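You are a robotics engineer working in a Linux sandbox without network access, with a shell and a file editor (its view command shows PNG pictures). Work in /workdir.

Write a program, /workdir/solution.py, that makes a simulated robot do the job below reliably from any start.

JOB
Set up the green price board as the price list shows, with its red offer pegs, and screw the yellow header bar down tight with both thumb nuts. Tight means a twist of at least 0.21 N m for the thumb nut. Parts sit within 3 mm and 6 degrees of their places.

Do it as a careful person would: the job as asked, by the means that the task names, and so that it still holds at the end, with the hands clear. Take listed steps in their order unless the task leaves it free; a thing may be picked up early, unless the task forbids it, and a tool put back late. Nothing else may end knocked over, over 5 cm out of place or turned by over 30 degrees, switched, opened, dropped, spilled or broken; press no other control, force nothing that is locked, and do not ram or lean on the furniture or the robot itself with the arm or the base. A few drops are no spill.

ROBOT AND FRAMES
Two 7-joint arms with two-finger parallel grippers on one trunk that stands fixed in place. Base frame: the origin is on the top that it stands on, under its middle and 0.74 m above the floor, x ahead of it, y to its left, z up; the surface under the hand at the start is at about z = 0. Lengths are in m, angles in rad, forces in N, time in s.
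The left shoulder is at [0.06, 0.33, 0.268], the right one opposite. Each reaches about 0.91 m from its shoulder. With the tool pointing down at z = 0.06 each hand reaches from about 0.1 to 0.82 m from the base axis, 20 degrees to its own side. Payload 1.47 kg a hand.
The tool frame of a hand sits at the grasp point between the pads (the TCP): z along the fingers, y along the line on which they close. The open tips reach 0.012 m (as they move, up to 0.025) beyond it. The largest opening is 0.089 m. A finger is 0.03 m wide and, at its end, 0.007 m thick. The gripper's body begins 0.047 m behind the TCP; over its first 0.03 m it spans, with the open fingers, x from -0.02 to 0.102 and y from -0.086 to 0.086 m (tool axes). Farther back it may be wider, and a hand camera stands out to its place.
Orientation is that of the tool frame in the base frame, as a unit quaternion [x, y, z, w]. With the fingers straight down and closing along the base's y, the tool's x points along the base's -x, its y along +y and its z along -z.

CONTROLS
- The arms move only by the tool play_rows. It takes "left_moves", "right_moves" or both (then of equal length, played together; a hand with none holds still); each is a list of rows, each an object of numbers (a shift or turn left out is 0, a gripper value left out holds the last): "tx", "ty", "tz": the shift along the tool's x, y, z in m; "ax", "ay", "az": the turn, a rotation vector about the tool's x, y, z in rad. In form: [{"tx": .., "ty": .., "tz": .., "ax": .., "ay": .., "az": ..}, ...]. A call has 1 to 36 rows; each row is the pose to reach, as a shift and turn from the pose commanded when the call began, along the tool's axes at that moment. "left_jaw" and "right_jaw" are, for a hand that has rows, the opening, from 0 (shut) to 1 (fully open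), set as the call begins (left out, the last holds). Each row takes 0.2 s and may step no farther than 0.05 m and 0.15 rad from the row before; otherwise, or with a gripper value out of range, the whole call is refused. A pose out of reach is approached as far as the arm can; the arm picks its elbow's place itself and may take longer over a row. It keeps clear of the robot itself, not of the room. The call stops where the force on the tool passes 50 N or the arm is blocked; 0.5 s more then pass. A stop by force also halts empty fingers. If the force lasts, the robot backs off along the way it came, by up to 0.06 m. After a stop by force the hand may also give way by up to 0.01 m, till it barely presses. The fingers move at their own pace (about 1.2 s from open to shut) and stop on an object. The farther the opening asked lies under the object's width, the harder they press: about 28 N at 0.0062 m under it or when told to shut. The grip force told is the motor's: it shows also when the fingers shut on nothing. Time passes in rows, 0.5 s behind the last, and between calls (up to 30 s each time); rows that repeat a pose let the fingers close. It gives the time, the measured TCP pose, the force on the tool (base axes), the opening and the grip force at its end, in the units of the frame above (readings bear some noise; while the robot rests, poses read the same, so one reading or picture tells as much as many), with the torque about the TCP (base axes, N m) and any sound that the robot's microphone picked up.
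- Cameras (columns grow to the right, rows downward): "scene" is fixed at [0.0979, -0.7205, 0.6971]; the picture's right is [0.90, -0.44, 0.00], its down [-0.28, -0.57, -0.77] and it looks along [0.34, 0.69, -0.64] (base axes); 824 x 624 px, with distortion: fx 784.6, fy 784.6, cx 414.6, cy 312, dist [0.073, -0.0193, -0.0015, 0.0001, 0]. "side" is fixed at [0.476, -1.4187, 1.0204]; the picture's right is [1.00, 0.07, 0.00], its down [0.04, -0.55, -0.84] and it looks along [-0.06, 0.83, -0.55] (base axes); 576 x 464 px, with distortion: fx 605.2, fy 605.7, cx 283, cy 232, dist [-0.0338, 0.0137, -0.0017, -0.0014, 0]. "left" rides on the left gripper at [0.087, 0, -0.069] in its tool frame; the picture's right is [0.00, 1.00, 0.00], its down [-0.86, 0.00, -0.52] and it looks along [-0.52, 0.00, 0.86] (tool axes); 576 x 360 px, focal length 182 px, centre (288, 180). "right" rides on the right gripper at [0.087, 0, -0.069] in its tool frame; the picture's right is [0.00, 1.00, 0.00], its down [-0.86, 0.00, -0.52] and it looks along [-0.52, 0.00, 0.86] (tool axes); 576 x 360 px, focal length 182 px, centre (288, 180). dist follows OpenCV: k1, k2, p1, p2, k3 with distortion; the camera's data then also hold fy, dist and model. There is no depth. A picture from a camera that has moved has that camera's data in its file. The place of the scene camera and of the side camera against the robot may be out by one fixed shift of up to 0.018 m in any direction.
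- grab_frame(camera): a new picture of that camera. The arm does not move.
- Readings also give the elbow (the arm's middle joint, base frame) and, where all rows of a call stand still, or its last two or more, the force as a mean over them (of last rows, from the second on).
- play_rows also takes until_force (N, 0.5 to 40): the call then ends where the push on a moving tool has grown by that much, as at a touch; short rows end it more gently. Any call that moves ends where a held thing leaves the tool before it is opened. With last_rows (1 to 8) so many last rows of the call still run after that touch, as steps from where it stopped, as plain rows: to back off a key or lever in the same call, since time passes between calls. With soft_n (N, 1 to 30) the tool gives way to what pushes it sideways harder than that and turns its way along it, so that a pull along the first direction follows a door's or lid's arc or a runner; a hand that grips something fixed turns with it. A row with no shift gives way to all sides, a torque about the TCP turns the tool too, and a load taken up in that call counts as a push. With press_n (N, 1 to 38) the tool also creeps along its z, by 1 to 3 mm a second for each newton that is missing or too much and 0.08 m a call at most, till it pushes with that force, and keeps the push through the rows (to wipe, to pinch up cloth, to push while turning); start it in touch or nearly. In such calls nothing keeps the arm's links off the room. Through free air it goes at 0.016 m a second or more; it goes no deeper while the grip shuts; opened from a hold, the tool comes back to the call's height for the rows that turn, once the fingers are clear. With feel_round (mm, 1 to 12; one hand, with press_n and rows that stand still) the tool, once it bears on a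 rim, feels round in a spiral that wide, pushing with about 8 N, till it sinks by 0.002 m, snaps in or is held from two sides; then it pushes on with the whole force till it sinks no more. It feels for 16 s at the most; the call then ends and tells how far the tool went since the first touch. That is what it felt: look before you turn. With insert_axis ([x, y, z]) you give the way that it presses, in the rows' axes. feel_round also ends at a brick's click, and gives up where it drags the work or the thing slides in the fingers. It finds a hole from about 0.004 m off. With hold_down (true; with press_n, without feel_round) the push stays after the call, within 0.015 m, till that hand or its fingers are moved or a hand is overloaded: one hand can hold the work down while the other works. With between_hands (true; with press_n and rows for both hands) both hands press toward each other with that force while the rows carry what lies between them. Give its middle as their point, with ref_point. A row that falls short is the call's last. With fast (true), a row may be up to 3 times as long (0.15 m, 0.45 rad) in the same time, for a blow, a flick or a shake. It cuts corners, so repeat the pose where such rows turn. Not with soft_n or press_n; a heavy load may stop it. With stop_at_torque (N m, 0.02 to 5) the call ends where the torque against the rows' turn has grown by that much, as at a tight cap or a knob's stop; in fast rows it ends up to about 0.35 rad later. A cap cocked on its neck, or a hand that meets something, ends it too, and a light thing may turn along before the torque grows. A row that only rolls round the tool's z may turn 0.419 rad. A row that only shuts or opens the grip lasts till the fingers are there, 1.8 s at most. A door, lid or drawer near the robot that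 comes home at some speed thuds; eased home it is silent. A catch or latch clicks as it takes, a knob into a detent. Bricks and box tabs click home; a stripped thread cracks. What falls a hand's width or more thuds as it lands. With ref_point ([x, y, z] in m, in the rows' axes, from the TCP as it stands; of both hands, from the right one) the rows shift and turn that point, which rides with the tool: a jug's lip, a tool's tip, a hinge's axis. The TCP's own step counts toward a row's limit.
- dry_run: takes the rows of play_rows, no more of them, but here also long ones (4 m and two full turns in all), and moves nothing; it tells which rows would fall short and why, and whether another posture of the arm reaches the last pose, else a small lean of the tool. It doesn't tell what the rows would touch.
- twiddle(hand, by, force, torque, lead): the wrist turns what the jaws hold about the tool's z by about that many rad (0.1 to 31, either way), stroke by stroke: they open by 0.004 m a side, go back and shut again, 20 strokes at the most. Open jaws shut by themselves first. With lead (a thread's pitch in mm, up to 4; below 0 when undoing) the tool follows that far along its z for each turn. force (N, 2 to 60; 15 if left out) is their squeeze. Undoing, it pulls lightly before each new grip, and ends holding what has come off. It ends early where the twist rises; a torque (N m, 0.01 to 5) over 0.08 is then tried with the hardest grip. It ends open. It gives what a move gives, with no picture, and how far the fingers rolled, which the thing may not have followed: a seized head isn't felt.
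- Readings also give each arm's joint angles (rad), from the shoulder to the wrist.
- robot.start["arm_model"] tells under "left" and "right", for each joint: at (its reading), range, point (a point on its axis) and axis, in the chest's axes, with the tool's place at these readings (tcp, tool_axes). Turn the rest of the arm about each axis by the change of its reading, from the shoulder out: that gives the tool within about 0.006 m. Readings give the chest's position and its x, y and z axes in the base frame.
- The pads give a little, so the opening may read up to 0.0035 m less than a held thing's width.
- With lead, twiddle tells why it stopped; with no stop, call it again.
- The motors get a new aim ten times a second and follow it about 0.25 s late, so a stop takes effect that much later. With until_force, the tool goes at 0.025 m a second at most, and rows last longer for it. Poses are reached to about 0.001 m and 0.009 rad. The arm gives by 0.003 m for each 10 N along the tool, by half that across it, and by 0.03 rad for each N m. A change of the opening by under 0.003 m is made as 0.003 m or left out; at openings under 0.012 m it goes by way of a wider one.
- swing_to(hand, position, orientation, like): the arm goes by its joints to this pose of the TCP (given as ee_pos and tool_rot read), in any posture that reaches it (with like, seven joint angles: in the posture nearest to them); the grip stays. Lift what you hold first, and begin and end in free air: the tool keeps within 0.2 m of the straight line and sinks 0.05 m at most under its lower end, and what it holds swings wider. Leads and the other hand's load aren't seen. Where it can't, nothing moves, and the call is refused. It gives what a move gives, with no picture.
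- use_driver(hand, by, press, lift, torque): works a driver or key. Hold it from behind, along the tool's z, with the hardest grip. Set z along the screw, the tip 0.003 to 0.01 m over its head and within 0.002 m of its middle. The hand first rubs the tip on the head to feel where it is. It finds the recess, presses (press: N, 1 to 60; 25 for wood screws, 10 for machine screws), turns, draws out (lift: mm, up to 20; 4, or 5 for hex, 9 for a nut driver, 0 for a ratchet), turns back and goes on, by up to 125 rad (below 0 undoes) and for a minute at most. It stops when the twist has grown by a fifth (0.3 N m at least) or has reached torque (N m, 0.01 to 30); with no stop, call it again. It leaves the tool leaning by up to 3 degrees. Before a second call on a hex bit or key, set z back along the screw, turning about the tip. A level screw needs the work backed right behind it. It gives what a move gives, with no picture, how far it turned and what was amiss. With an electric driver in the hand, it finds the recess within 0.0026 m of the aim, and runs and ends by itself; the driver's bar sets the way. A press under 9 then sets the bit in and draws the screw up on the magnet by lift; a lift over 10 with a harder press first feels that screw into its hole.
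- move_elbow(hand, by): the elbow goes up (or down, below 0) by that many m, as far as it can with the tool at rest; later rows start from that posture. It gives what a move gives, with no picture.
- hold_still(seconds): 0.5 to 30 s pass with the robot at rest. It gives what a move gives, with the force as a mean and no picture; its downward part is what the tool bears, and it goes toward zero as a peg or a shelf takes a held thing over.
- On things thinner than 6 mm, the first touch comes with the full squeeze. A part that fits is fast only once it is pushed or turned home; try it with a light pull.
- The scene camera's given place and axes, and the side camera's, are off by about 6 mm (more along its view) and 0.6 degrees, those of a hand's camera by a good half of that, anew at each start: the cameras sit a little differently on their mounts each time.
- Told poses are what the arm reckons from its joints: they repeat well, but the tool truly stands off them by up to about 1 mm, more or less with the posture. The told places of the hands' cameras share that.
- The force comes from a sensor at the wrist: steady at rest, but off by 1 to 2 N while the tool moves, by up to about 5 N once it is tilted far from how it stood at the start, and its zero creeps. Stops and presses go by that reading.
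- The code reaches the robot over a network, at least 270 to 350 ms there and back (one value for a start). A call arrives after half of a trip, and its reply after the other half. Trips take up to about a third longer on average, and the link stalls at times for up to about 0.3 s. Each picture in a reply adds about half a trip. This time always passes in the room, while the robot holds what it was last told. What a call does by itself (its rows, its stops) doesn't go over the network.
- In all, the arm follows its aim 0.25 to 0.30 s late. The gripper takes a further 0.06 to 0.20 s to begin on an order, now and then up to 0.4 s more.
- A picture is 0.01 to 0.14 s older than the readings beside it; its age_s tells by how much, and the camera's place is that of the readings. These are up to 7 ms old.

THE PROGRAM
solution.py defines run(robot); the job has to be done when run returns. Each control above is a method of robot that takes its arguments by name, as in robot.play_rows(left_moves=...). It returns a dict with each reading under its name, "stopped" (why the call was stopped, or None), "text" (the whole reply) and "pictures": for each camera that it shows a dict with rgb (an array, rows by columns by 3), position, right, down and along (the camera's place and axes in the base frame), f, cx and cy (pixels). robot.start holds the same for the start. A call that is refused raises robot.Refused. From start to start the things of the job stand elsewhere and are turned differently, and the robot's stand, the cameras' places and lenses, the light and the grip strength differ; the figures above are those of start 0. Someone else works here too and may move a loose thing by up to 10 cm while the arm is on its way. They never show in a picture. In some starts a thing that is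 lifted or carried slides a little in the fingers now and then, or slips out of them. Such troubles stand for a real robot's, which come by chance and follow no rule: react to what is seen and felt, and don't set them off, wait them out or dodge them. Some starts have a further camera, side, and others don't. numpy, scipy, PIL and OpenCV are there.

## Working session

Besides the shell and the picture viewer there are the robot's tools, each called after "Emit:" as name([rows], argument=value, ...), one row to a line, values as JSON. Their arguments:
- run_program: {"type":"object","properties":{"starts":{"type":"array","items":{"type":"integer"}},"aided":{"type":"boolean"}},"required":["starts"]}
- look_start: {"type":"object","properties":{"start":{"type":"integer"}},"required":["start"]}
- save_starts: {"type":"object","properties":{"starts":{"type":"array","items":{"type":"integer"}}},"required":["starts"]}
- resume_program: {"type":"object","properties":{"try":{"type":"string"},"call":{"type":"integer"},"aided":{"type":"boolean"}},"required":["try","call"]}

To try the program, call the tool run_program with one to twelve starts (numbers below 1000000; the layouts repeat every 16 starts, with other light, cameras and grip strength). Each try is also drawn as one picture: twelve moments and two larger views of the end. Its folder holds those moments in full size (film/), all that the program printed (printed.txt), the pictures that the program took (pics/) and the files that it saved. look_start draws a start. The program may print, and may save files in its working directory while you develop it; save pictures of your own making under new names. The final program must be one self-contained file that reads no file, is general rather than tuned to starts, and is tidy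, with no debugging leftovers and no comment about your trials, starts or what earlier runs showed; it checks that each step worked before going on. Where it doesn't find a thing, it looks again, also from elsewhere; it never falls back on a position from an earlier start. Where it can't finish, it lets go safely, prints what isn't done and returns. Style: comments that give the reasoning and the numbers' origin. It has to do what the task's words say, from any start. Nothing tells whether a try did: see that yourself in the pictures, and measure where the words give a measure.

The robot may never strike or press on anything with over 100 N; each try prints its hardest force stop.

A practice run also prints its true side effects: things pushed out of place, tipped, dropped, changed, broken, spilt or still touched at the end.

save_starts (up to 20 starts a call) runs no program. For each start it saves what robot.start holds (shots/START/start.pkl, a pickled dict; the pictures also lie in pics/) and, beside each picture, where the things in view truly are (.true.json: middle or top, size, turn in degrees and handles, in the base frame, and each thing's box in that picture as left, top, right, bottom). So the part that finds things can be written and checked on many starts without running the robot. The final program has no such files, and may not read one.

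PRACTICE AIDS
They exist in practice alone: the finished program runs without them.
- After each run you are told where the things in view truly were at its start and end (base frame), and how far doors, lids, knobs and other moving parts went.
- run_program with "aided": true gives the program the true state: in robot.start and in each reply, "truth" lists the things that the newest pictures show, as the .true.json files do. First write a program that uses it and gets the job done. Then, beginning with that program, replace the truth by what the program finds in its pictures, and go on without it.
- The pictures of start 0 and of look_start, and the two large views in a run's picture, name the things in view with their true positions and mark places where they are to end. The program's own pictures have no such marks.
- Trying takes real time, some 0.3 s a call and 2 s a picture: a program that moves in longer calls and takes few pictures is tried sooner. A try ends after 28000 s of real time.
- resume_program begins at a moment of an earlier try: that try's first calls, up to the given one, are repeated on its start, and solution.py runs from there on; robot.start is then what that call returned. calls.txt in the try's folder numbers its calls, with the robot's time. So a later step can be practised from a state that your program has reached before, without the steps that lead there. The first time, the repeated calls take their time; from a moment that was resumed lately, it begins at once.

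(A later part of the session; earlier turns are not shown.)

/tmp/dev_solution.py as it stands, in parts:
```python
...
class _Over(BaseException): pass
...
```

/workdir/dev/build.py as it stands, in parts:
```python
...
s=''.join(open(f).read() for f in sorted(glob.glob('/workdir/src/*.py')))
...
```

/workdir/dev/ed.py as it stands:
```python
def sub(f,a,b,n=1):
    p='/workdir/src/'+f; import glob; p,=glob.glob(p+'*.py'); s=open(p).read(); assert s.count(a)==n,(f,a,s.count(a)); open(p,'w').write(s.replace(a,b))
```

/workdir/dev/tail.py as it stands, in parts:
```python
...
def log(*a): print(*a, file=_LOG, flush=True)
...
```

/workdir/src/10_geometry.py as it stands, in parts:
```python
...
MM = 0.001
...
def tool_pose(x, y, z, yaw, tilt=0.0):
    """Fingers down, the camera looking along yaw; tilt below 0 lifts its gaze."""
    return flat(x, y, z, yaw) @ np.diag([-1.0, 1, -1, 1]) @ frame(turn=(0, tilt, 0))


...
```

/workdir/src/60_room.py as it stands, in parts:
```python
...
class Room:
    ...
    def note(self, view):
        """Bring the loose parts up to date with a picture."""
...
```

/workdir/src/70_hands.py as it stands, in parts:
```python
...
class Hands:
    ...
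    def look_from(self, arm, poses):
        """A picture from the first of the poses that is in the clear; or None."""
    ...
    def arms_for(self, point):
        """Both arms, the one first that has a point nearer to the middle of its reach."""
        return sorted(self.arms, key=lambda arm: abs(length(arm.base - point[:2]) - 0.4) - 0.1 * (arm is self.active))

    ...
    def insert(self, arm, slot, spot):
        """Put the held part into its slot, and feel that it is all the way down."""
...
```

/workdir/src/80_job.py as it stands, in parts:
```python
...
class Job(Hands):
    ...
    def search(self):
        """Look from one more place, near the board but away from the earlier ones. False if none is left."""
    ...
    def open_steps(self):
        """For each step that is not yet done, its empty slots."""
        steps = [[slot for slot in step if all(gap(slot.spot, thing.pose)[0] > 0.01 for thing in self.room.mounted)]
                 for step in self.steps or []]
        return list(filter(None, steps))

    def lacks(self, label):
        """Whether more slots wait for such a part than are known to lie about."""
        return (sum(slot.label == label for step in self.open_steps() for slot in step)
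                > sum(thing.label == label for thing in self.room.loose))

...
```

```bash
cd /workdir; grep -vE "dry run|no route|crowded|TWIST|stroke" runs/038_start71/log.txt | cut -c1-220 | head -120; cat dev/ed.py; cat dev/build.py; cat exp/budget.py
```

```text
#0#1#2#3#4#5#6#7#8calibrate right 3 [398.2, -87.2, 0.0, -85.1] 0.91 [4.1 4.9 4.5] [ 8.8 -6.4 -2.3]
#9#10#11calibrate left 3 [397.9, -87.3, -0.0, -85.3] 0.89 [-4.  -1.5 -4. ] [-6.2 -1.3 -0.2]
list p120ps175d349p [528.6, -79.2, 1.5, -89.9] ['0', '1', '1', '2', '3', '4', '5', '6', '7', '8', '9', 'bar', 'nut', 'nut', 'peg', 'peg', 'pine', 'softener'] []
#12search right [160.   0. 200.] ['0', '1', '1', '2', '3', '4', '5', '6', '7', '8', '9', 'bar', 'nut', 'nut', 'peg', 'peg', 'pine', 'softener']
#13search left [560. 320. 200.] ['0', '1', '1', '2', '3', '4', '5', '6', '7', '8', '9', 'bar', 'nut', 'nut', 'peg', 'peg', 'pine', 'softener']
#14search left [480. 240. 200.] ['0', '1', '1', '2', '3', '4', '5', '6', '7', '8', '9', 'bar', 'nut', 'nut', 'peg', 'peg', 'pine', 'softener']
#15search left [240. 480. 200.] ['0', '1', '1', '2', '3', '4', '5', '6', '7', '8', '9', 'bar', 'nut', 'nut', 'peg', 'peg', 'pine', 'softener']
plan 9 left [176.7, 122.9, 0.0, -55.9] grip [0.0, 0.0, 35.0, 180.0] -1.00 to [50.0, -82.0, 11.0, -0.0] 1.6 t 234.3 
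#16  close look True [1.2, 0.6, 0.0, 0.9]
  grip 0.03 [0.1, 0.0, -0.5, -0.1]
#17  board [0.3, 1.0, 0.0, -0.1] 0.90 419 ['0.93']
  in hand [-0.7 -0.9  0. ] -0.0 0.86 | [ 1.2 -0.9 -2.2] -0.2 0.91 | [ 1.2 -0.9 -2.2] -0.4 0.92 |
  press [-0.5, -0.7, -5.5, -0.3] [-4.9  0.3 -6.4]
  stopped stopped in row 2 (left hand): it sank and bears again, or is held from two sides; the commanded pose is now the measured one
  feel [-1.3, -0.2, 0.1, 0.3] [ 0.1 -1.7 -1.1]
plan 3 left [315.2, 230.7, 0.0, -103.9] grip [0.0, 0.0, 35.0, 180.0] -1.00 to [-12.0, -82.0, 11.0, -0.0] 2.3 t 276.1 
#18  close look True [2.0, -0.6, 0.0, 1.1]
  grip 0.0 [-0.0, -0.2, 0.1, -0.3]
TROUBLE Trouble the fingers did not close on the 3 [313.8, 229.3, 100.5, 77.0]
#19#20#21#22#23hunt 3 [314.1 228.8   0. ] 5 0.86 [347.1, 280.8, 0.0, -100.2] [-0.  0.  1.] True
  confirm 1 0.64 56 [418.6, 135.3, 0.0, -96.2]
  confirm 4 0.49 73 [370.1, 64.8, 0.0, -102.3]
plan 7 left [221.5, 65.4, 0.0, -125.5] grip [0.0, 0.0, 35.0, 180.0] -1.00 to [19.0, -30.0, 11.0, -0.0] 1.9 t 341.0 
#24  close look True [-0.3, 0.4, -0.0, 2.7]
  grip 0.03 [0.0, -0.4, -0.4, -0.0]
#25  board [-0.3, -0.3, 0.0, 0.1] 0.85 413 ['0.84']
  in hand [-1.4 -0.4 -0. ] 0.0 0.89 | [ 0.2 -0.5 -1.9] -0.3 0.99 | [ 0.2 -0.5 -1.9] -0.4 0.99 |
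  press [-0.8, -0.1, 0.4, -0.3] [-2.8  0.9 -6.1]
plan 1 left [317.9, 93.4, 0.0, -82.2] grip [0.0, 0.0, 35.0, 180.0] -1.00 to [-12.0, -30.0, 11.0, -0.0] 2.2 t 379.8 
#26  close look True [-1.1, 0.7, 0.0, 2.0]
  grip 0.03 [0.1, 0.2, -0.1, 0.1]
#27  board [0.1, -0.3, 0.0, 0.1] 0.96 378 ['0.96']
  in hand [-0.7 -0.3 -0. ] -0.0 0.88 | [ 0.5 -0.3 -1.6] -0.6 0.90 | [ 0.5 -0.3 -1.6] -0.7 0.92 |
  press [-0.6, -0.0, 0.2, 0.2] [-2.6  0.  -3.3]
plan 3 left [346.9, 281.6, 0.0, -99.3] grip [0.0, 0.0, 35.0, 180.0] -1.00 to [-12.0, -82.0, 11.0, -0.0] 2.4 t 407.5 
#28  confirm 1 0.34 67 [419.1, 137.6, 0.0, -94.5]
  close look True [0.3, 1.0, 0.0, -0.7]
  grip 0.03 [-0.4, 0.1, -0.7, 0.2]
#29  board [0.2, 0.1, -0.0, 0.1] 0.89 367 ['0.89']
  in hand [-0.5 -0.4 -0. ] 0.0 0.86 | [ 1.2 -0.4 -2. ] -0.3 0.95 | [ 1.1 -0.4 -2. ] -0.4 0.95 |
  press [-0.6, -0.1, -2.7, -0.2] [-2.7 -1.  -0.7]
  feel [-3.0, 0.2, 0.3, -0.4] [ 2.4 -1.2 -8.2]
#30#31#32#33hunt 1 [419.1 137.6   0. ] 4 0.82 [417.7, 136.0, 0.0, -95.0] [-0.  0.  1.] True
plan 4 left [370.8, 65.1, 0.0, -100.1] grip [0.0, 0.0, 35.0, 180.0] -1.00 to [19.0, -82.0, 11.0, -0.0] 2.0 t 475.2 
#34  close look True [-0.3, 0.6, -0.0, 0.5]
  grip 0.03 [-0.0, -0.0, -0.1, 0.2]
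#35  board [-0.8, 0.1, 0.0, -0.5] 0.80 365 ['0.82']
  in hand [-0.3 -0.3 -0. ] -0.0 0.93 | [-0.2 -0.4 -0.6] -0.7 0.90 | [-0.2 -0.4 -0.6] -0.9 0.90 |
  press [0.2, -0.0, -0.0, -0.2] [-3.1  0.9 -6.9]
plan pine left [325.7, -255.3, 0.0, -82.3] grip [0.0, 0.0, 35.0, 180.0] -1.00 to [-62.0, 22.0, 11.0, -0.0] 2.7 t 513.9 
#36  close look True [-1.9, -1.2, 0.0, 0.4]
  grip 0.03 [0.2, -0.5, -0.5, -0.0]
#37  board [-0.0, -0.2, 0.0, 0.1] 0.92 274 ['0.93']
  in hand [-0.3 -0.3 -0. ] 0.0 0.88 | [ 1.2 -0.3 -1.7] 0.2 0.99 | [ 1.2 -0.3 -1.7] 0.2 0.98 |
  press [-0.1, -0.4, -0.2, -0.1] [-1.1  0.6 -5.1]
plan 0 left [475.3, 91.7, 0.0, -88.7] grip [0.0, 0.0, 35.0, 180.0] -1.00 to [50.0, 22.0, 11.0, -0.0] 3.4 t 540.4 
#38  close look True [0.4, -1.2, 0.0, 2.6]
  grip 0.03 [0.2, 0.0, -0.0, -0.3]
#39  board [0.0, -0.4, -0.0, -0.0] 0.92 284 ['0.91']
  in hand [-0.7 -0.2 -0. ] -0.0 0.85 | [ 1.  -0.2 -2. ] 0.0 0.93 | [ 1.  -0.2 -2. ] -0.0 0.93 |
  press [-0.0, -0.9, -5.9, -0.2] [-4.2  0.1 -6. ]
  stopped stopped in row 2 (left hand): it sank and bears again, or is held from two sides; the commanded pose is now the measured one
  feel [-1.1, -0.1, -0.0, -0.1] [-0.3 -0.8 -1.3]
plan 1 left [416.8, 137.2, 0.0, -92.9] grip [0.0, 0.0, 35.0, 180.0] -1.00 to [-12.0, 22.0, 11.0, -0.0] 6.8 t 585.3 
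#40  close look True [0.8, 1.1, 0.0, 0.1]
  grip 0.03 [0.0, 0.2, -0.3, 0.2]
#41  board [0.1, -0.0, 0.0, -0.1] 0.96 271 ['0.96']
  in hand [-0.3 -0.  -0. ] 0.0 0.94 | [ 0.7 -0.1 -1.4] -0.5 0.96 | [ 0.7 -0.1 -1.5] -0.6 0.99 |
  press [-0.3, -0.1, -0.0, -0.1] [-2.1  1.9 -6.1]
plan 5 left [469.2, 138.8, 0.0, -95.1] grip [0.0, 0.0, 35.0, 180.0] -1.00 to [50.0, -30.0, 11.0, -0.0] 6.8 t 617.9 
#42  close look True [0.2, -0.4, -0.0, 1.6]
  grip 0.03 [-0.3, -0.4, -0.0, -0.2]
#43  board [-0.1, -0.2, 0.0, 0.1] 0.95 243 ['0.96']
  in hand [-0.9 -0.3 -0. ] -0.0 0.90 | [ 0.6 -0.4 -1.7] -0.2 0.95 | [ 0.5 -0.4 -1.7] -0.2 0.94 |
  press [-0.4, -0.7, -5.4, 0.0] [-3.4  0.6 -6.1]
  stopped stopped in row 2 (left hand): it sank and bears again, or is held from two sides; the commanded pose is now the measured one
  feel [-1.2, -0.5, 0.1, 0.2] [-0.1 -1.9 -0.9]
plan softener left [462.4, -251.0, 0.0, -96.4] grip [0.0, 0.0, 35.0, 180.0] -1.00 to [-62.0, -30.0, 11.0, -0.0] 19.9 t 655.4 
#44  close look True [-0.1, -0.1, -0.0, 0.4]
  grip 0.03 [0.9, -0.2, -0.6, 0.0]
#45  board [-0.7, 0.4, 0.0, 0.0] 0.93 135 ['0.93']
  in hand [-0.4 -0.1  0. ] -0.0 0.82 | [ 0.9 -0.1 -1.6] 0.0 0.91 | [ 0.9 -0.1 -1.6] 0.0 0.92 |
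  press [0.9, -0.3, -0.2, -0.3] [-2.   0.3 -5.4]
plan 2 left [144.7, 183.5, 0.0, -86.3] grip [5.4, -0.0, 33.1, 180.0] -0.97 to [332.0, 62.0, 0.0, -45.0] 1.5 t 694.1 SHIFT 1.0>1.0
#46  close look True [-2.0, 1.8, 0.0, 1.2]
  grip 0.03 [0.4, -0.1, -0.4, 0.1]
  set down [-0.2, -0.2, -0.1, -0.2]
plan 2 left [332.0, 62.0, 0.0, -45.0] grip [0.0, 0.0, 35.0, 180.0] -1.00 to [19.0, 22.0, 11.0, -0.0] 1.5 t 722.8 
#47  close look True [0.6, 0.5, 0.0, 1.4]
  grip 0.03 [-0.2, 0.0, -0.4, -0.0]
#48  board [0.9, 0.1, 0.0, -0.2] 0.87 268 ['0.87']
  in hand [-0.4 -0.4  0. ] -0.0 0.91 | [ 0.4 -0.5 -1.1] -0.1 0.91 | [ 0.4 -0.4 -1.1] -0.1 0.91 |
  press [-0.1, -0.2, 0.0, -0.1] [-2.4 -0.3 -6.3]
TROUBLE Trouble the drink mix stands nowhere on the table [420.6, -104.3, 108.4, 94.1]
#49#50#51#52hunt drink mix [398.1 -87.    0. ] 4 0.45 [270.6, -258.7, 16.2, 51.8] [ 0.2 -1.   0.2] False
hunt drink mix [598.1 -87.    0. ] 0 0.00 [598.1, -87.0, 0.0, -85.7] [-0.  0.  1.] False
#53#54#55#56hunt drink mix [498.1  86.2   0. ] 4 0.00 [498.1, 86.2, 0.0, -85.7] [-0.  0.  1.] True
#57#58#59#60#61#62hunt drink mix [298.1  86.2   0. ] 6 0.52 [250.8, -183.8, 66.0, -116.1] [ 0.6  0.3 -0.8] True
#63#64#65#66#67#68hunt drink mix [ 258.4 -177.1    0. ] 8 0.00 [250.8, -183.8, 66.0, -116.1] [ 0.6  0.3 -0.8] True
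  confirm nut 0.61 57 [209.8, -2.4, -0.0, 0.0]
plan drink mix right [251.2, -265.5, 0.0, -57.4] grip [0.0, 4.6, 30.1, -90.0] -0.97 to [332.0, 62.0, 0.0, -45.0] 1.3 t 918.5 SHIFT 1.0>1.0
#69  close look True [-0.2, -1.5, -0.0, -0.6]
  grip 0.056 [0.7, -0.1, 0.0, 0.0]
  set down [0.4, 0.1, -0.2, 0.2]
plan drink mix right [332.0, 62.0, 0.0, -45.0] grip [0.0, 0.0, 35.0, -0.0] -1.00 to [-62.0, -82.0, 11.0, -0.0] 2.0 t 958.7 
#70  close look True [1.4, 2.3, 0.0, -0.3]
  grip 0.03 [0.1, 0.4, -0.1, 0.1]
#71  board [0.5, 0.2, -0.0, 0.4] 0.90 150 ['0.90']
  in hand [-0.2 -0.  -0. ] -0.0 0.67 | [-0.7 -0.2  0.5] -0.5 0.86 | [-0.7 -0.2  0.6] -0.6 0.85 |
  press [0.4, 0.2, -0.1, -0.1] [-0.6 -0.8 -5.6]
#72#73#74#75  board [-0.7, -0.6, -0.0, -0.0] 0.72 755 ['0.81', '0.73', '0.96', '0.94']
  check 9 s0.94 n141 d1.7 9 0.98
  check 7 s0.83 n170 d2.1 7 0.99
  check 1 s0.84 n230 d2.5 1 0.99
  check 3 s0.92 n231 d2.0 3 0.99
  check 4 s0.89 n170 d1.9 4 0.98
  check pine s0.89 n352 d1.9 pine 0.96
  check 0 s0.89 n179 d1.6 0 0.97
  check 1 s0.88 n231 d2.3 1 0.99
  check 5 s0.85 n165 d2.0 5 0.97
def sub(f,a,b,n=1):
    p='/workdir/src/'+f; import glob; p,=glob.glob(p+'*.py'); s=open(p).read(); assert s.count(a)==n,(f,a,s.count(a)); open(p,'w').write(s.replace(a,b))
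import glob,sys
s=''.join(open(f).read() for f in sorted(glob.glob('/workdir/src/*.py')))
if 'final' in sys.argv: s=''.join(l for l in s.splitlines(True) if '#DBG' not in l)
else:
    for a in sys.argv[1:]: s+='\n\n'+open(a).read()
    s+=open('/workdir/dev/tail.py').read()
open('/workdir/solution.py','w').write(s); compile(s,'solution.py','exec'); print(len(s.splitlines()),'lines')
BUDGET = 2600
```

```bash
cd /workdir; cat dev/v.py; cat dev/lib.py | head -60; cat src/40_find.py | sed -n 60,152p
```

```text
import sys; sys.path.insert(0,"/workdir/dev")
from lib import *
run=sys.argv[1]; ims=[]; o=[a for a in sys.argv[2:] if a[0].isalpha()]
for k in [int(a) for a in sys.argv[2:] if not a[0].isalpha()]:
    v=pic(run,k); p=v.p; it=[]
    if 'raw' not in o:
        if p['held']: it.append((shape_of(p['held'][0]),v.tool@p['held'][1]))
        if p['board'] is not None: it.append((BOARD,p['board']))
        it+=[(shape_of(l),T,l) for l,T in p['loose']]
    im=draw(v,it,3 if 'zoom' in o else 1 if 'small' in o else 1.5,mask='mask' in o)
    if 'zoom' in o: im=im[300:840,560:1170]
    im=np.ascontiguousarray(im); cv2.putText(im,str(k),(4,16),0,.6,(0,255,255),2); ims.append(im)
contact(ims,'/workdir/view/a.png',min(len(ims),3 if 'zoom' in o or 'small' in o else 2))
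import sys,glob,pickle,time,json; sys.path.insert(0,'/workdir/dev')
from sheet import sheet as contact
DEBUG=False
def log(*a): print(*a)
def keep(*a): pass
exec(compile(''.join(open(f).read() for f in sorted(glob.glob('/workdir/src/[0-8]*.py'))),'sol','exec'))
np.set_printoptions(suppress=True,linewidth=200,precision=2)
def load(run):
    P=pickle.load(open(f'/workdir/runs/{run}/pics.pkl','rb')); vs=[]; T={}
    for p in P:
        if p['cam'] not in('left','right'): continue
        if 'tool' not in p:
            r=p['read'];h=p['cam']; p['tool']=frame(r[h+'_ee_pos'],Rotation.from_quat(r[h+'_tool_rot']).as_rotvec()); p['opening']=r[h+'_opening']
        v=View(p,p['tool'],p['opening'],inv(p['tool'])@from_axes(p['position'],[p['right'],p['down'],p['along']])); v.correct=lambda C,v=v,m=inv(v.tool)@v.camera:v.seat(m@C); v.side=p['cam']; v.tag=p['tag']; vs.append(v)
        for t in p.get('truth') or []: T[(t['name'],tuple(t['centre']))]=t
    return vs,list(T.values())
def xyz(T): return np.r_[T[:3,3]*1000,np.degrees(yaw_of(T))]
def draw(v,items=(),scale=2,crop=None,mask=False):
    im=cv2.cvtColor(np.clip(v.rgb,0,255).astype(np.uint8),cv2.COLOR_RGB2BGR)
    if mask: im[cv2.morphologyEx(v.hand,cv2.MORPH_GRADIENT,np.ones((2,2),np.uint8))>0]=(0,255,0)
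    im=cv2.resize(im,None,fx=scale,fy=scale,interpolation=cv2.INTER_CUBIC)
    for sh,T,*lab in items:
        P=place(T,sh.points[sh.showing(place(inv(T),v.eye))]); uv=((v.project(P)+.5)*scale-.5)
        for u in uv: cv2.circle(im,tuple((u*16).astype(int)),12,(255,0,255),-1,cv2.LINE_AA,4)
        if lab: cv2.putText(im,lab[0],tuple(uv.min(0).astype(int)),0,0.5,(0,255,255),1)
    if crop is not None:
        c=((v.project(crop[0])+.5)*scale).astype(int); r=crop[1]; im=cv2.copyMakeBorder(im,r,r,r,r,0)[max(c[1],0):c[1]+2*r,max(c[0],0):c[0]+2*r]
    return im
def setup(run,verbose=False):
    import os
    vs,T=load(run); hi=[v for v in vs if v.tag=='high']; t=time.time(); cf=f'/workdir/runs/{run}/setup.pkl'
    if os.path.exists(cf) and not verbose:
        C,sh,B=pickle.load(open(cf,'rb'))
        for v in vs: v.correct(C[v.side])
        return vs,T,sh,B
    B=find_board(hi); t1=time.time(); sh=find_sheet(hi,B); t2=time.time(); C={}
    if verbose: print(run,'sheet',xyz(sh),'board',xyz(B),[(t['centre'],t['yaw']) for t in T if 'board' in t['name']],'%.1f %.1f'%(t1-t,t2-t1))
    for h in('left','right'):
        f=fit_board([v for v in vs if v.side==h and v.tag in('board','side')],B,[sheet_box(sh)],(0.002,)*3+(0.002,)*3); C[h]=f.correction
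        for v in vs:
            if v.side==h: v.correct(f.correction)
        if verbose: print('  ',h,xyz(f.pose),'%.2f'%f.support,f.count,f.correction[:3,3]*1000,turn_of(f.correction)*1000)
    g=fit(hi,[v.open_pixels() for v in hi],SHEET,sh,(.01,.01,.01,.02,.05,.05),(4,4,3,2,1.2))
    if verbose: print('   sheet',xyz(g.pose),np.degrees(np.arccos(g.pose[2,2])),'%.2f'%g.support,g.count,'%.1f'%(time.time()-t2))
    pickle.dump((C,g.pose,f.pose),open(cf,'wb'))
    return vs,T,g.pose,f.pose
RUNS=['017_start0','017_start1','017_start3','017_start10']
def truth(start):
    T={}
    for f in glob.glob(f'/workdir/shots/{start%16}/**/*.true.json',recursive=True):
        J=json.load(open(f)); J=J if isinstance(J,list) else J.get('things',J)
        for t in J: T[(t['name'],tuple(t['centre']))]=t
    return list(T.values())
def scatter(x,y,c,xr,yr,title='',size=(340,300)):
    im=np.full((size[1],size[0],3),255,np.uint8); f=lambda a,b:(int(30+(a-xr[0])/(xr[1]-xr[0])*(size[0]-40)),int(size[1]-20-(b-yr[0])/(yr[1]-yr[0])*(size[1]-35)))
    for a in np.linspace(*xr,6): cv2.line(im,f(a,yr[0]),f(a,yr[1]),(220,)*3); cv2.putText(im,'%.2g'%a,(f(a,yr[0])[0]-8,size[1]-5),0,.35,0)
    for b in np.linspace(*yr,6): cv2.line(im,f(xr[0],b),f(xr[1],b),(220,)*3); cv2.putText(im,'%.2g'%b,(2,f(xr[0],b)[1]+3),0,.35,0)
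    for a,b,k in zip(x,y,c): cv2.circle(im,f(a,b),2,{'g':(0,160,0),'r':(0,0,255),'b':(255,80,0)}[k],-1)
    cv2.putText(im,title,(40,11),0,.45,0); return im
def shape_of(l): return {'peg':PEG,'nut':NUT,'bar':BAR}.get(l) or (NUMBER if l.isdigit() else NAME)
        pose = candidates[best] @ frame(shift)
    return score, pose


def hue_contrast(view, mask, shape, pose):
    """For a peg or a nut: the redness or yellowness of its top, and how much less lies round it."""
    hue, radius = view.red if shape is PEG else view.yellow, shape.size[0] / 2 / MM
    top = place(pose, circle(0, 0, shape.size[2] / MM, radius - 3.5) * MM)
    middle = view.project(top).mean(0)
    outline = view.project(place(pose, shape.points[shape.showing(place(inv(pose), view.eye), True)]))
    around = middle + (outline - middle) * 1.15 + 2 * unit(outline - middle)
    if view.sample(mask, top, 0).mean() < 0.7:
        return 0.0, 0.0
    # Glare may bleach the top, but then not the side.
    inside = max(np.median(view.sample(hue, top)), np.percentile(pixels(hue, middle + (outline - middle) * 0.8), 70))
    return inside, inside - np.percentile(pixels(hue, around), 65)


def examine(view, mask, shape, pose):
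    """Fit a shape near a pose and see what it is. None if it is not there."""
    if shape in LETTERING:
        found = fit([view], [mask], shape, pose, freedom_of(shape), (3, 2, 1.2))
        match, label, _ = LETTERING[shape].compare(view, mask, found.pose @ LETTERING[shape].face)
        good = match > LETTERING[shape].least and match + found.support > 1.45
    else:
        found = fit([view], [mask], shape, pose, freedom_of(shape), (5, 3, 2, 1.2))
        label = "peg" if shape is PEG else "nut"
        inside, match = hue_contrast(view, mask, shape, found.pose)
        good = inside > 0.3 and match > 0.15 and found.support > 0.65 and match + found.support > 1.08
    if DEBUG: DEBUG(view, shape, label, found, match, good)  #DBG
    if good:
        return Thing(label, shape, found.pose, match + found.support, length(view.eye - found.pose[:3, 3]))


def spots(view, mask):
    """Where a picture has print, red discs and holes in yellow, seen as from above."""
    cell = 1.5 * MM
    points = grid(*[view.eye[k] + np.arange(-0.33, 0.33, cell) for k in (0, 1)], [0.02])[:, :, 0]
    usable = view.sample(mask, points, 0) * (length(points - view.eye) < min(0.45, 2 * view.eye[2]))
    grey, red, yellow = (view.sample(image, points) for image in (view.grey, view.red, view.yellow))

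    def peaks(image, least, height):
        rays = points[(image == ndimage.maximum_filter(image, 13)) & (image * usable > least)] - view.eye
        return view.eye + rays * (height - view.eye[2]) / rays[:, 2:]

    paper = cv2.morphologyEx(grey, cv2.MORPH_CLOSE, np.ones((6, 6), np.uint8))
    ink = np.clip((paper - grey) / (paper + 20) - 0.1, 0, 1) * usable
    ring = np.uint8(np.abs(length(grid(*[np.arange(-7, 8) * cell] * 2)) - 8.5 * MM) < 1.2 * MM)
    holes = ((1 - cv2.GaussianBlur(grey, (0, 0), 1.2) / (cv2.erode(grey, ring) + 1))
             * (cv2.erode(yellow, ring) > 0.2))
    return (peaks(cv2.GaussianBlur(ink, (0, 0), 4.5), 0.015, 26 * MM),
            peaks(cv2.GaussianBlur(red, (0, 0), 4), 0.3, 18 * MM), peaks(holes, 0.12, 14 * MM))


def find_parts(view, known, blockers, board):
    """The parts that stand on the table in a picture; known ones are looked for where they were."""
    mask = view.open_pixels(blockers)
    prints, reds, holes = spots(view, mask * view.open_pixels([board]))
    guesses = [(thing.shape, thing.pose) for thing in known]
    for point in prints:
        for shape in (NUMBER, NAME):
            score, pose = guess_block(view, mask, shape, point)
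            guesses += [(shape, pose)] * int(score > LETTERING[shape].least - 0.12)
    guesses += [(PEG, flat(*point[:2])) for point in reds] + [(NUT, flat(*point[:2])) for point in holes]
    guesses += [(BAR, flat(*(a + b)[:2] / 2, 0, np.arctan2(*(b - a)[1::-1])))
                for a, b in itertools.permutations(holes, 2) if abs(length(b - a) - 0.16) < 0.008]
    things = []
    found = filter(None, (examine(view, mask, shape, pose) for shape, pose in guesses))
    for thing in sorted(found, key=lambda each: -each.score):
        if not any(thing.overlaps(other) for other in things):
            things.append(thing)
    return things


def read_list(views, sheet):
    """What the list shows: (label, x, y in mm on the board) for each block and peg; None if unclear."""
    masks, wanted = [view.open_pixels() for view in views], []
    for list_y, y in zip(LIST_ROWS, ROWS):
        for shape, list_x, x in zip((NAME, NUMBER, NUMBER, NUMBER), (LIST_NAME_X,) + LIST_DIGIT_X, (NAME_X,) + DIGIT_X):
            # A tile is 41.5 mm high and a block's face 32.3 mm, and the print is scaled alike.
            face = sheet @ frame((list_x * MM, list_y * MM, 0))
            score, label, _ = max((LETTERING[shape].compare(view, mask, face, 2, 41.5 / 32.3)
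                                   for view, mask in zip(views, masks)), key=lambda match: match[0])
            if score < 0.6:
                return None
            wanted.append((label, x, y))
        dot = place(sheet, circle(LIST_PEG_X, list_y, 0, 6) * MM)
        reds = [np.median(view.sample(view.red, dot)) for view, mask in zip(views, masks)
                if view.sample(mask, dot, 0).all()]
        if not reds:
            return None
        wanted += [("peg", PEG_X, y)] * int(np.median(reds) > 0.25)
    return wanted
```

View /workdir/runs/038_start71/film.png

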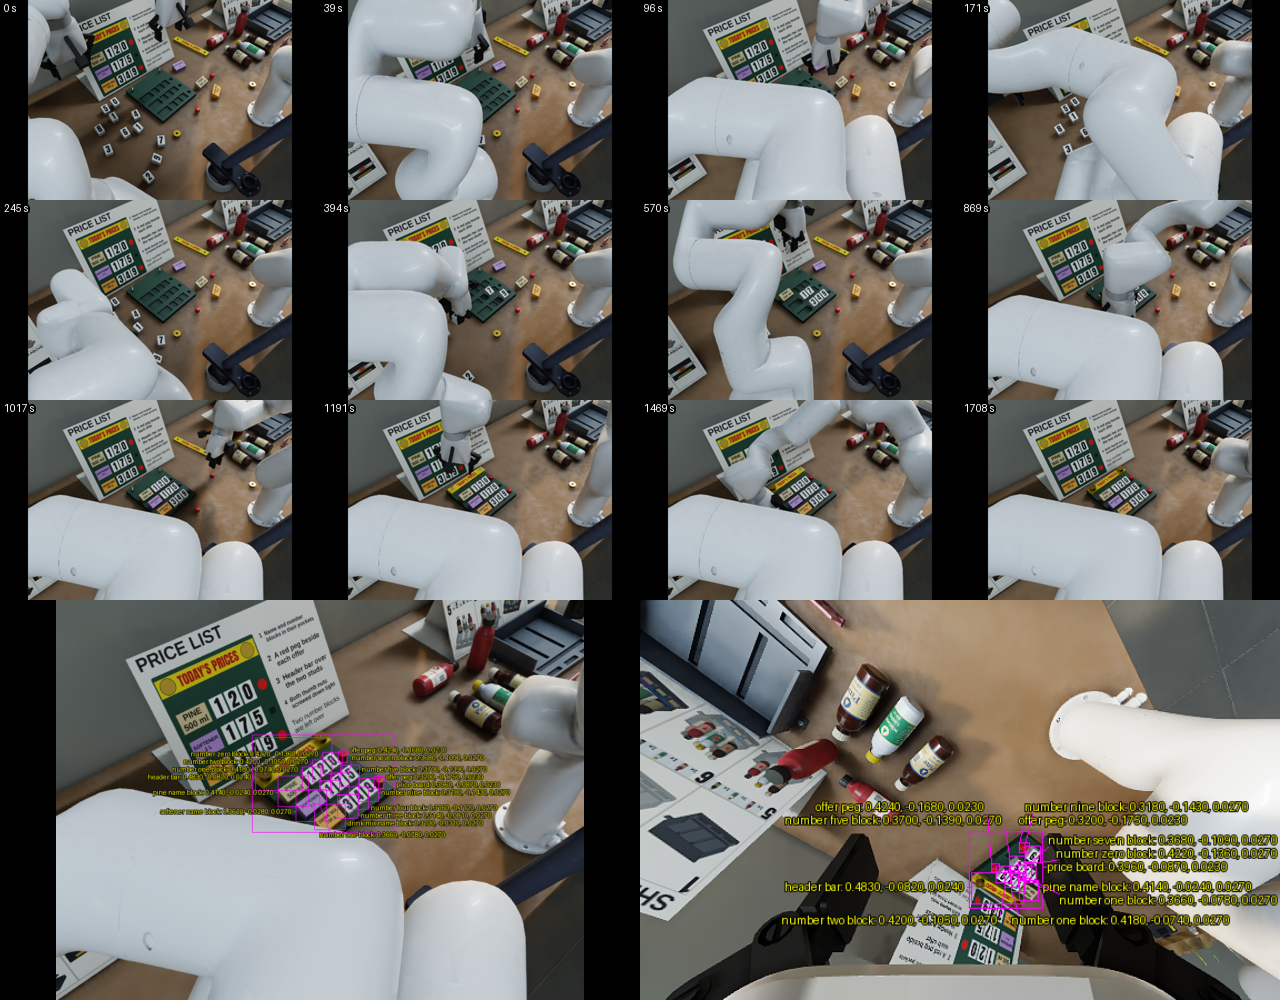

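```bash
cd /workdir; python - <<'E'
import sys; sys.path.insert(0,'/workdir/dev')
from ed import sub
sub('80','''                home = np.arctan2(*(middle - spot)[1::-1])
                view = self.look_from(self.arms_for(spot)[0],
                                      [tool_pose(*spot, home + turn) for turn in (np.pi, 1.6, -1.6, 0)])
                if view is not None:
                    self.room.note(view)
                    log("search", self.active.side, spot * 1000, sorted(t.label for t in self.room.loose))  #DBG
                    return True
''','''                home = np.arctan2(*(middle - spot)[1::-1])
                poses = [tool_pose(*spot, home + turn) for turn in (np.pi, 1.6, -1.6, 0)]
                for view in filter(None, (self.look_from(arm, poses) for arm in self.arms_for(spot))):
                    self.room.note(view)
                    log("search", self.active.side, spot * 1000, sorted(t.label for t in self.room.loose))  #DBG
                    return True
                self.searched.pop()  # the place may open up once more of the table has been seen
''')
sub('70','''                if height < slot.slack:
                    return
''','''                # A part that seems only nearly down may still sit on the rim, so it is felt round first.
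                if height < (1.5 * MM if feel == 2 else slot.slack):
                    return
''')
E
grep -h "  press" runs/03[18]_start*/log.txt | sed 's/.*press \[//; s/\].*//' | awk -F, '{z=-$3; b=(z<1?"<1":z<1.5?"1-1.5":z<2?"1.5-2":z<3?"2-3":">3"); c[b]++} END{for(k in c) print k,c[k]}'; cat dev/tail.py
```

```text
<1 243
1-1.5 1
2-3 5
>3 20
1.5-2 4


import pickle as _pickle, time as _time, traceback as _tb
np.set_printoptions(suppress=True, linewidth=200, precision=1)
DEBUG = None
_LOG = open('log.txt', 'w'); _PICS = []
def log(*a): print(*a, file=_LOG, flush=True)
def xyz(T): return str(np.r_[T[:3, 3] * 1000, np.degrees(yaw_of(T))].round(1).tolist())
def keep(job, arm, view):
    _PICS.append(dict(cam=arm.side, tool=view.tool, opening=view.opening, mount=arm.mount, board=job.room.board, sheet=job.room.sheet,
                      held=arm.held and (arm.held.label, arm.held.pose), tag='', mounted=[(t.label, t.pose) for t in job.room.mounted], loose=[(t.label, t.pose) for t in job.room.loose], rgb=view.rgb.astype(np.uint8), f=view.focal, cx=view.centre[0]+.5, cy=view.centre[1]+.5))
    _LOG.write('#%d' % (len(_PICS) - 1))
_run = run
class _Over(BaseException): pass
class _Guard:
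    """Dev only: a hard budget of real time, and optional injected slips."""
    def __init__(s, robot): s._r, s._t = robot, _time.time()
    def __getattr__(s, n):
        f = getattr(s._r, n)
        if n in ('play_rows', 'grab_frame', 'dry_run'):
            if _time.time() - s._t > globals().get('BUDGET', 2100): raise _Over('budget')
            if n == 'play_rows' and 'inject' in globals(): return lambda **k: inject(s._r, k)
        return f
def run(robot):
    t = _time.time()
    try: _run(_Guard(robot))
    except _Over: log('OVER BUDGET'); print('OVER BUDGET')
    except Exception: log(_tb.format_exc()); print('EXC', _tb.format_exc()[-300:])
    finally:
        log('real %.0f cpu %.0f' % (_time.time() - t, _time.process_time())); _pickle.dump(_PICS, open('pics.pkl', 'wb'))
```

```bash
cd /workdir; python - <<'E'
import sys; sys.path.insert(0,'/workdir/dev')
from ed import sub
sub('70','''                if height < (1.5 * MM if feel == 2 else slot.slack):''','''                if height < (2 * MM if feel else slot.slack):''')
E
cat > exp/short.py <<'E'
_fill = Job.fill
def _stop_fill(self, slots):
    if any(self.lacks(slot.label) for step in self.open_steps() for slot in step) and self.search():
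        return
    log('SEARCH DONE', [s.label for st in self.open_steps() for s in st if self.lacks(s.label)], self.arms[0].reading['clock'], self.arms[1].reading['clock'])
    if not getattr(self, 'again', 0):
        # pretend that a part is missing, to run the search to its end
        self.again = 1
        t = _time.process_time()
        n = 0
        while self.search(): n += 1
        log('EXHAUSTED', n, _time.process_time() - t)
        t = _time.process_time(); self.search(); log('empty search cpu', _time.process_time() - t)
    raise _Over()
Job.fill = _stop_fill
E
python dev/build.py exp/short.py
```

```text
2307 lines
```

Emit:
run_program(starts=[71,74])

```text
start 71: the program ran to its end; ended at 560 s after 222 calls; force stops 0; side effects: none; picture: runs/039_start71/film.png
truly, at the start (base frame, m): price board middle [0.398, -0.087, 0.023], turned -85.0 degrees; pine name block middle [0.325, -0.254, 0.016], turned -82.0 degrees; number one block middle [0.418, 0.136, 0.016], turned -95.0 degrees; number two block middle [0.146, 0.184, 0.016], turned -87.0 degrees; number zero block middle [0.474, 0.091, 0.016], turned -88.0 degrees; offer peg middle [0.236, -0.138, 0.012], turned -38.0 degrees; softener name block middle [0.462, -0.251, 0.016], turned -97.0 degrees; number one block middle [0.318, 0.094, 0.016], turned -82.0 degrees; number seven block middle [0.221, 0.065, 0.016], turned -124.0 degrees; number five block middle [0.469, 0.138, 0.016], turned -95.0 degrees; drink mix name block middle [0.251, -0.265, 0.016], turned -58.0 degrees; number three block middle [0.314, 0.229, 0.016], turned -104.0 degrees; number four block middle [0.371, 0.065, 0.016], turned -101.0 degrees; number nine block middle [0.178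, 0.121, 0.016], turned -56.0 degrees; offer peg middle [0.327, -0.325, 0.012], turned 61.0 degrees; header bar middle [0.536, -0.402, 0.006], turned 11.0 degrees
truly, at the end (base frame, m): price board middle [0.398, -0.087, 0.023], turned -85.0 degrees; pine name block middle [0.325, -0.254, 0.016], turned -82.0 degrees; number one block middle [0.418, 0.136, 0.016], turned -95.0 degrees; number two block middle [0.146, 0.184, 0.016], turned -87.0 degrees; number zero block middle [0.474, 0.091, 0.016], turned -88.0 degrees; offer peg middle [0.236, -0.138, 0.012], turned -38.0 degrees; softener name block middle [0.462, -0.251, 0.016], turned -97.0 degrees; number one block middle [0.318, 0.094, 0.016], turned -82.0 degrees; number seven block middle [0.221, 0.065, 0.016], turned -124.0 degrees; number five block middle [0.469, 0.138, 0.016], turned -95.0 degrees; drink mix name block middle [0.251, -0.265, 0.016], turned -58.0 degrees; number three block middle [0.314, 0.229, 0.016], turned -104.0 degrees; number four block middle [0.371, 0.065, 0.016], turned -101.0 degrees; number nine block middle [0.178, 0.121, 0.016], turned -56.0 degrees; offer peg middle [0.327, -0.325, 0.012], turned 61.0 degrees; header bar middle [0.536, -0.402, 0.006], turned 11.0 degrees
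OVER BUDGET

start 74: the program ran to its end; ended at 630 s after 259 calls; force stops 0; side effects: sg leaflet was pushed out of place; picture: runs/039_start74/film.png
truly, at the start (base frame, m): price board middle [0.346, -0.056, 0.023], turned -93.0 degrees; pine name block middle [0.339, -0.222, 0.016], turned -77.0 degrees; number one block middle [0.399, 0.161, 0.016], turned -92.0 degrees; number two block middle [0.19, 0.118, 0.016], turned -116.0 degrees; number zero block middle [0.465, 0.08, 0.016], turned -77.0 degrees; offer peg middle [0.612, -0.304, 0.012], turned 4.0 degrees; softener name block middle [0.403, -0.255, 0.016], turned -112.0 degrees; number one block middle [0.334, 0.087, 0.016], turned -100.0 degrees; number seven block middle [0.149, -0.034, 0.016], turned -109.0 degrees; number five block middle [0.472, 0.138, 0.016], turned -80.0 degrees; drink mix name block middle [0.252, -0.265, 0.016], turned -83.0 degrees; number three block middle [0.343, 0.232, 0.016], turned -94.0 degrees; number four block middle [0.397, 0.099, 0.016], turned -106.0 degrees; number nine block middle [0.251, 0.182, 0.016], turned -79.0 degrees; offer peg middle [0.337, -0.288, 0.012], turned 169.0 degrees; header bar middle [0.241, -0.401, 0.006], turned -163.0 degrees
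truly, at the end (base frame, m): price board middle [0.346, -0.056, 0.023], turned -93.0 degrees; pine name block middle [0.339, -0.222, 0.016], turned -77.0 degrees; number one block middle [0.399, 0.161, 0.016], turned -92.0 degrees; number two block middle [0.19, 0.118, 0.016], turned -116.0 degrees; number zero block middle [0.465, 0.08, 0.016], turned -77.0 degrees; offer peg middle [0.612, -0.304, 0.012], turned 4.0 degrees; softener name block middle [0.403, -0.255, 0.016], turned -112.0 degrees; number one block middle [0.334, 0.087, 0.016], turned -100.0 degrees; number seven block middle [0.149, -0.034, 0.016], turned -109.0 degrees; number five block middle [0.472, 0.138, 0.016], turned -80.0 degrees; drink mix name block middle [0.252, -0.265, 0.016], turned -83.0 degrees; number three block middle [0.343, 0.232, 0.016], turned -94.0 degrees; number four block middle [0.397, 0.099, 0.016], turned -106.0 degrees; number nine block middle [0.251, 0.182, 0.016], turned -79.0 degrees; offer peg middle [0.337, -0.288, 0.012], turned 169.0 degrees; header bar middle [0.241, -0.401, 0.006], turned -163.0 degrees
OVER BUDGET
```

```bash
cd /workdir; for s in 71 74; do echo == $s; cut -c1-150 runs/039_start$s/log.txt | sed "s/\['0'.*//" ; done; grep -c . runs/039_start74/calls.txt
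```

```text
== 71
#0#1#2#3#4#5#6#7#8calibrate right 3 [398.1, -87.2, 0.0, -85.1] 0.90 [3.9 5.4 4.2] [10.4 -4.8 -2.1]
#9#10#11calibrate left 3 [398.2, -87.3, 0.0, -85.3] 0.89 [-4.1 -1.2 -3.9] [-4.1  0.1  0.2]
list p120ps175d349p [529.3, -79.2, 1.0, -90.0] 
#12search right [ 160. -240.  200.] 
SEARCH DONE [] 168.8 178.1
#13search left [160.  80. 200.] 
#14search left [560. 240. 200.] 
#15search right [ 480. -320.  200.] 
#16search left [160. 240. 200.] 
#17search left [160. -80. 200.] 
#18search right [480. 160. 200.] 
#19search right [ 240. -320.  200.] 
#20search right [ 240. -480.  200.] 
#21search right [ 480. -480.  200.] 
#22search right [240. 160. 200.] 
#23search left [560. 400. 200.] 
#24search right [ 560. -400.  200.] 
  dry run right hand would fall short: row 20 (row 20: the arm would meet the robot's body; short by 0.005 m and 0.035 rad; no clear posture reaches t
#25search right [ 160. -400.  200.] 
#26search left [480. 320. 200.] 
#27search left [160. 400. 200.] 
#28search left [240. 320. 200.] 
#29search right [ 320. -560.  200.] 
#30search left [640. 560. 200.] 
#31search right [ 160. -560.  200.] 
#32search left [240. 480. 200.] 
EXHAUSTED 20 97.88661293099999
empty search cpu 2.7903226779999954
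OVER BUDGET
real 501 cpu 135
== 74
#0#1#2#3#4#5#6#7#8#9#10calibrate right 5 [347.1, -55.5, 0.0, -92.7] 0.95 [ 3.  -0.7  0.1] [-6.2 -1.5 11.5]
#11#12#13#14#15calibrate left 5 [346.7, -55.4, 0.0, -92.3] 0.96 [ 1.8 -0.7 -2.9] [ 2.3 -1.6  1.3]
list p120ps175d349p [518.2, -63.3, 0.7, -88.2] 
SEARCH DONE [] 145.1 108.8
#16search right [ 160. -240.  200.] 
#17search left [160. 160. 200.] 
#18search left [560. 240. 200.] 
#19search right [ 560. -400.  200.] 
#20search right [160.   0. 200.] 
#21search right [ 240. -320.  200.] 
#22search right [ 240. -480.  200.] 
#23search left [560. 400. 200.] 
#24search right [ 480. -320.  200.] 
#25search right [240. 320. 200.] 
  dry run right hand would fall short: row 1, 2, 3, 4, 5, 6, 7, 8, 9, 10, 11, 12, 13, 14, 15, 16, 17, 18, 19, 20 (row 1: the arm would meet the other 
  dry run right hand would fall short: row 1, 2, 3, 4, 5, 6, 7, 8, 9, 10, 11, 12, 13, 14, 15, 16, 17, 18, 19, 20 (row 1: the arm would meet the other 
  dry run right hand would fall short: row 1, 2, 3, 4, 5, 6, 7, 8, 9, 10, 11, 12, 13, 14, 15, 16, 17, 18, 19, 20 (row 1: the arm would meet the other 
  dry run right hand would fall short: row 1, 2, 3, 4, 5, 6, 7, 8, 9, 10, 11, 12, 13, 14, 15, 16, 17, 18, 19, 20 (row 1: the arm would meet the other 
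  dry run right hand would fall short: row 1, 2, 3, 4, 5, 6, 7, 8, 9, 10, 11, 12, 13, 14, 15, 16, 17, 18, 19, 20 (row 1: the arm would meet the other 
  no route right [239.0, 319.6, 199.9, 105.9] [160.0, -400.0, 200.0, 153.2]
  dry run right hand would fall short: row 1, 2, 3, 4, 5, 6, 7, 8, 9, 10, 11, 12, 13, 14, 15, 16, 17, 18, 19, 20 (row 1: the arm would meet the other 
  dry run right hand would fall short: row 1, 2, 3, 4, 5, 6, 7, 8, 9, 10, 11, 12, 13, 14, 15, 16, 17, 18, 19, 20 (row 1: the arm would meet the other 
  dry run right hand would fall short: row 1, 2, 3, 4, 5, 6, 7, 8, 9, 10, 11, 12, 13 (row 1: the arm would meet the other arm; short by 0.015 m and 0.
  dry run right hand would fall short: row 1, 2, 3, 4, 5, 6, 7, 8, 9, 10, 11, 12, 13, 14, 15, 16, 17, 18, 19, 20 (row 1: the arm would meet the other 
  dry run right hand would fall short: row 1, 2, 3, 4, 5, 6, 7, 8, 9, 10, 11, 12 (row 1: the arm would meet the other arm; short by 0.015 m and 0.0 ra
  no route right [239.0, 319.6, 199.9, 105.9] [400.0, -480.0, 200.0, -82.8]
  dry run right hand would fall short: row 1, 2, 3, 4, 5, 6, 7, 8, 9, 10, 11, 12, 13, 14 (row 1: the arm would meet the other arm; short by 0.015 m an
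  dry run right hand would fall short: row 1, 2, 3, 4, 5, 6, 7, 8, 9, 10, 11, 12, 13, 14, 15, 16, 17, 18, 19, 20 (row 1: the arm would meet the other 
  dry run right hand would fall short: row 1, 2, 3, 4, 5, 6, 7, 8, 9, 10, 11, 12, 13 (row 1: the arm would meet the other arm; short by 0.015 m and 0.
  dry run right hand would fall short: row 1, 2, 3, 4, 5, 6, 7, 8, 9, 10, 11, 12, 13, 14, 15, 16, 17, 18, 19, 20 (row 1: the arm would meet the other 
  dry run right hand would fall short: row 1, 2, 3, 4, 5, 6, 7, 8, 9, 10, 11, 12 (row 1: the arm would meet the other arm; short by 0.015 m and 0.0 ra
  no route right [239.0, 319.6, 199.9, 105.9] [400.0, -480.0, 200.0, -171.2]
  dry run right hand would fall short: row 1, 2, 3, 4, 5, 6, 7, 8, 9, 10, 11, 12, 13, 14 (row 1: the arm would meet the other arm; short by 0.015 m an
  dry run right hand would fall short: row 1, 2, 3, 4, 5, 6, 7, 8, 9, 10, 11, 12, 13, 14, 15, 16, 17, 18, 19, 20 (row 1: the arm would meet the other 
  dry run right hand would fall short: row 1, 2, 3, 4, 5, 6, 7, 8, 9, 10, 11, 12 (row 1: the arm would meet the other arm; short by 0.015 m and 0.0 ra
  dry run right hand would fall short: row 1, 2, 3, 4, 5, 6, 7, 8, 9, 10, 11, 12, 13, 14, 15, 16, 17, 18, 19, 20 (row 1: the arm would meet the other 
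  dry run right hand would fall short: row 1, 2, 3, 4, 5, 6, 7, 8, 9, 10, 11, 12 (row 1: the arm would meet the other arm; short by 0.015 m and 0.0 ra
  no route right [239.0, 319.6, 199.9, 105.9] [400.0, -480.0, 200.0, 5.5]
  dry run right hand would fall short: row 1, 2, 3, 4, 5, 6, 7, 8, 9, 10, 11, 12, 13, 14 (row 1: the arm would meet the other arm; short by 0.015 m an
  dry run right hand would fall short: row 1, 2, 3, 4, 5, 6, 7, 8, 9, 10, 11, 12, 13, 14, 15, 16, 17, 18, 19, 20 (row 1: the arm would meet the other 
  dry run right hand would fall short: row 1, 2, 3, 4, 5, 6, 7, 8, 9, 10, 11, 12, 13 (row 1: the arm would meet the other arm; short by 0.015 m and 0.
  dry run right hand would fall short: row 1, 2, 3, 4, 5, 6, 7, 8, 9, 10, 11, 12, 13, 14, 15, 16, 17, 18, 19, 20 (row 1: the arm would meet the other 
  dry run right hand would fall short: row 1, 2, 3, 4, 5, 6, 7, 8, 9, 10, 11, 12 (row 1: the arm would meet the other arm; short by 0.015 m and 0.0 ra
  no route right [239.0, 319.6, 199.9, 105.9] [400.0, -480.0, 200.0, 97.2]
  dry run right hand would fall short: row 1, 2, 3, 4, 5, 6, 7, 8, 9, 10, 11, 12, 13, 14, 15, 16, 17, 18, 19, 20 (row 1: the arm would meet the other 
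  dry run right hand would fall short: row 1, 2, 3, 4, 5, 6, 7, 8, 9, 10, 11, 12, 13, 14, 15, 16, 17, 18, 19, 20 (row 1: the arm would meet the other 
  crowded 12 45
#26search left [320. 560. 200.] 
#27search right [ 160. -400.  200.] 
#28search right [ 400. -480.  200.] 
#29search left [480. 560. 200.] 
#30search left [640. 320. 200.] 
#31search left [480. -80. 200.] 
#32search left [640. 560. 200.] 
#33search left [480. 320. 200.] 
#34search left [160. 480. 200.] 
#35search right [ 160. -560.  200.] 
#36search right [ 320. -560.  200.] 
#37search left [400. 480. 200.] 
EXHAUSTED 22 120.96959459
empty search cpu 2.443077869999996
OVER BUDGET
real 636 cpu 163
259
```

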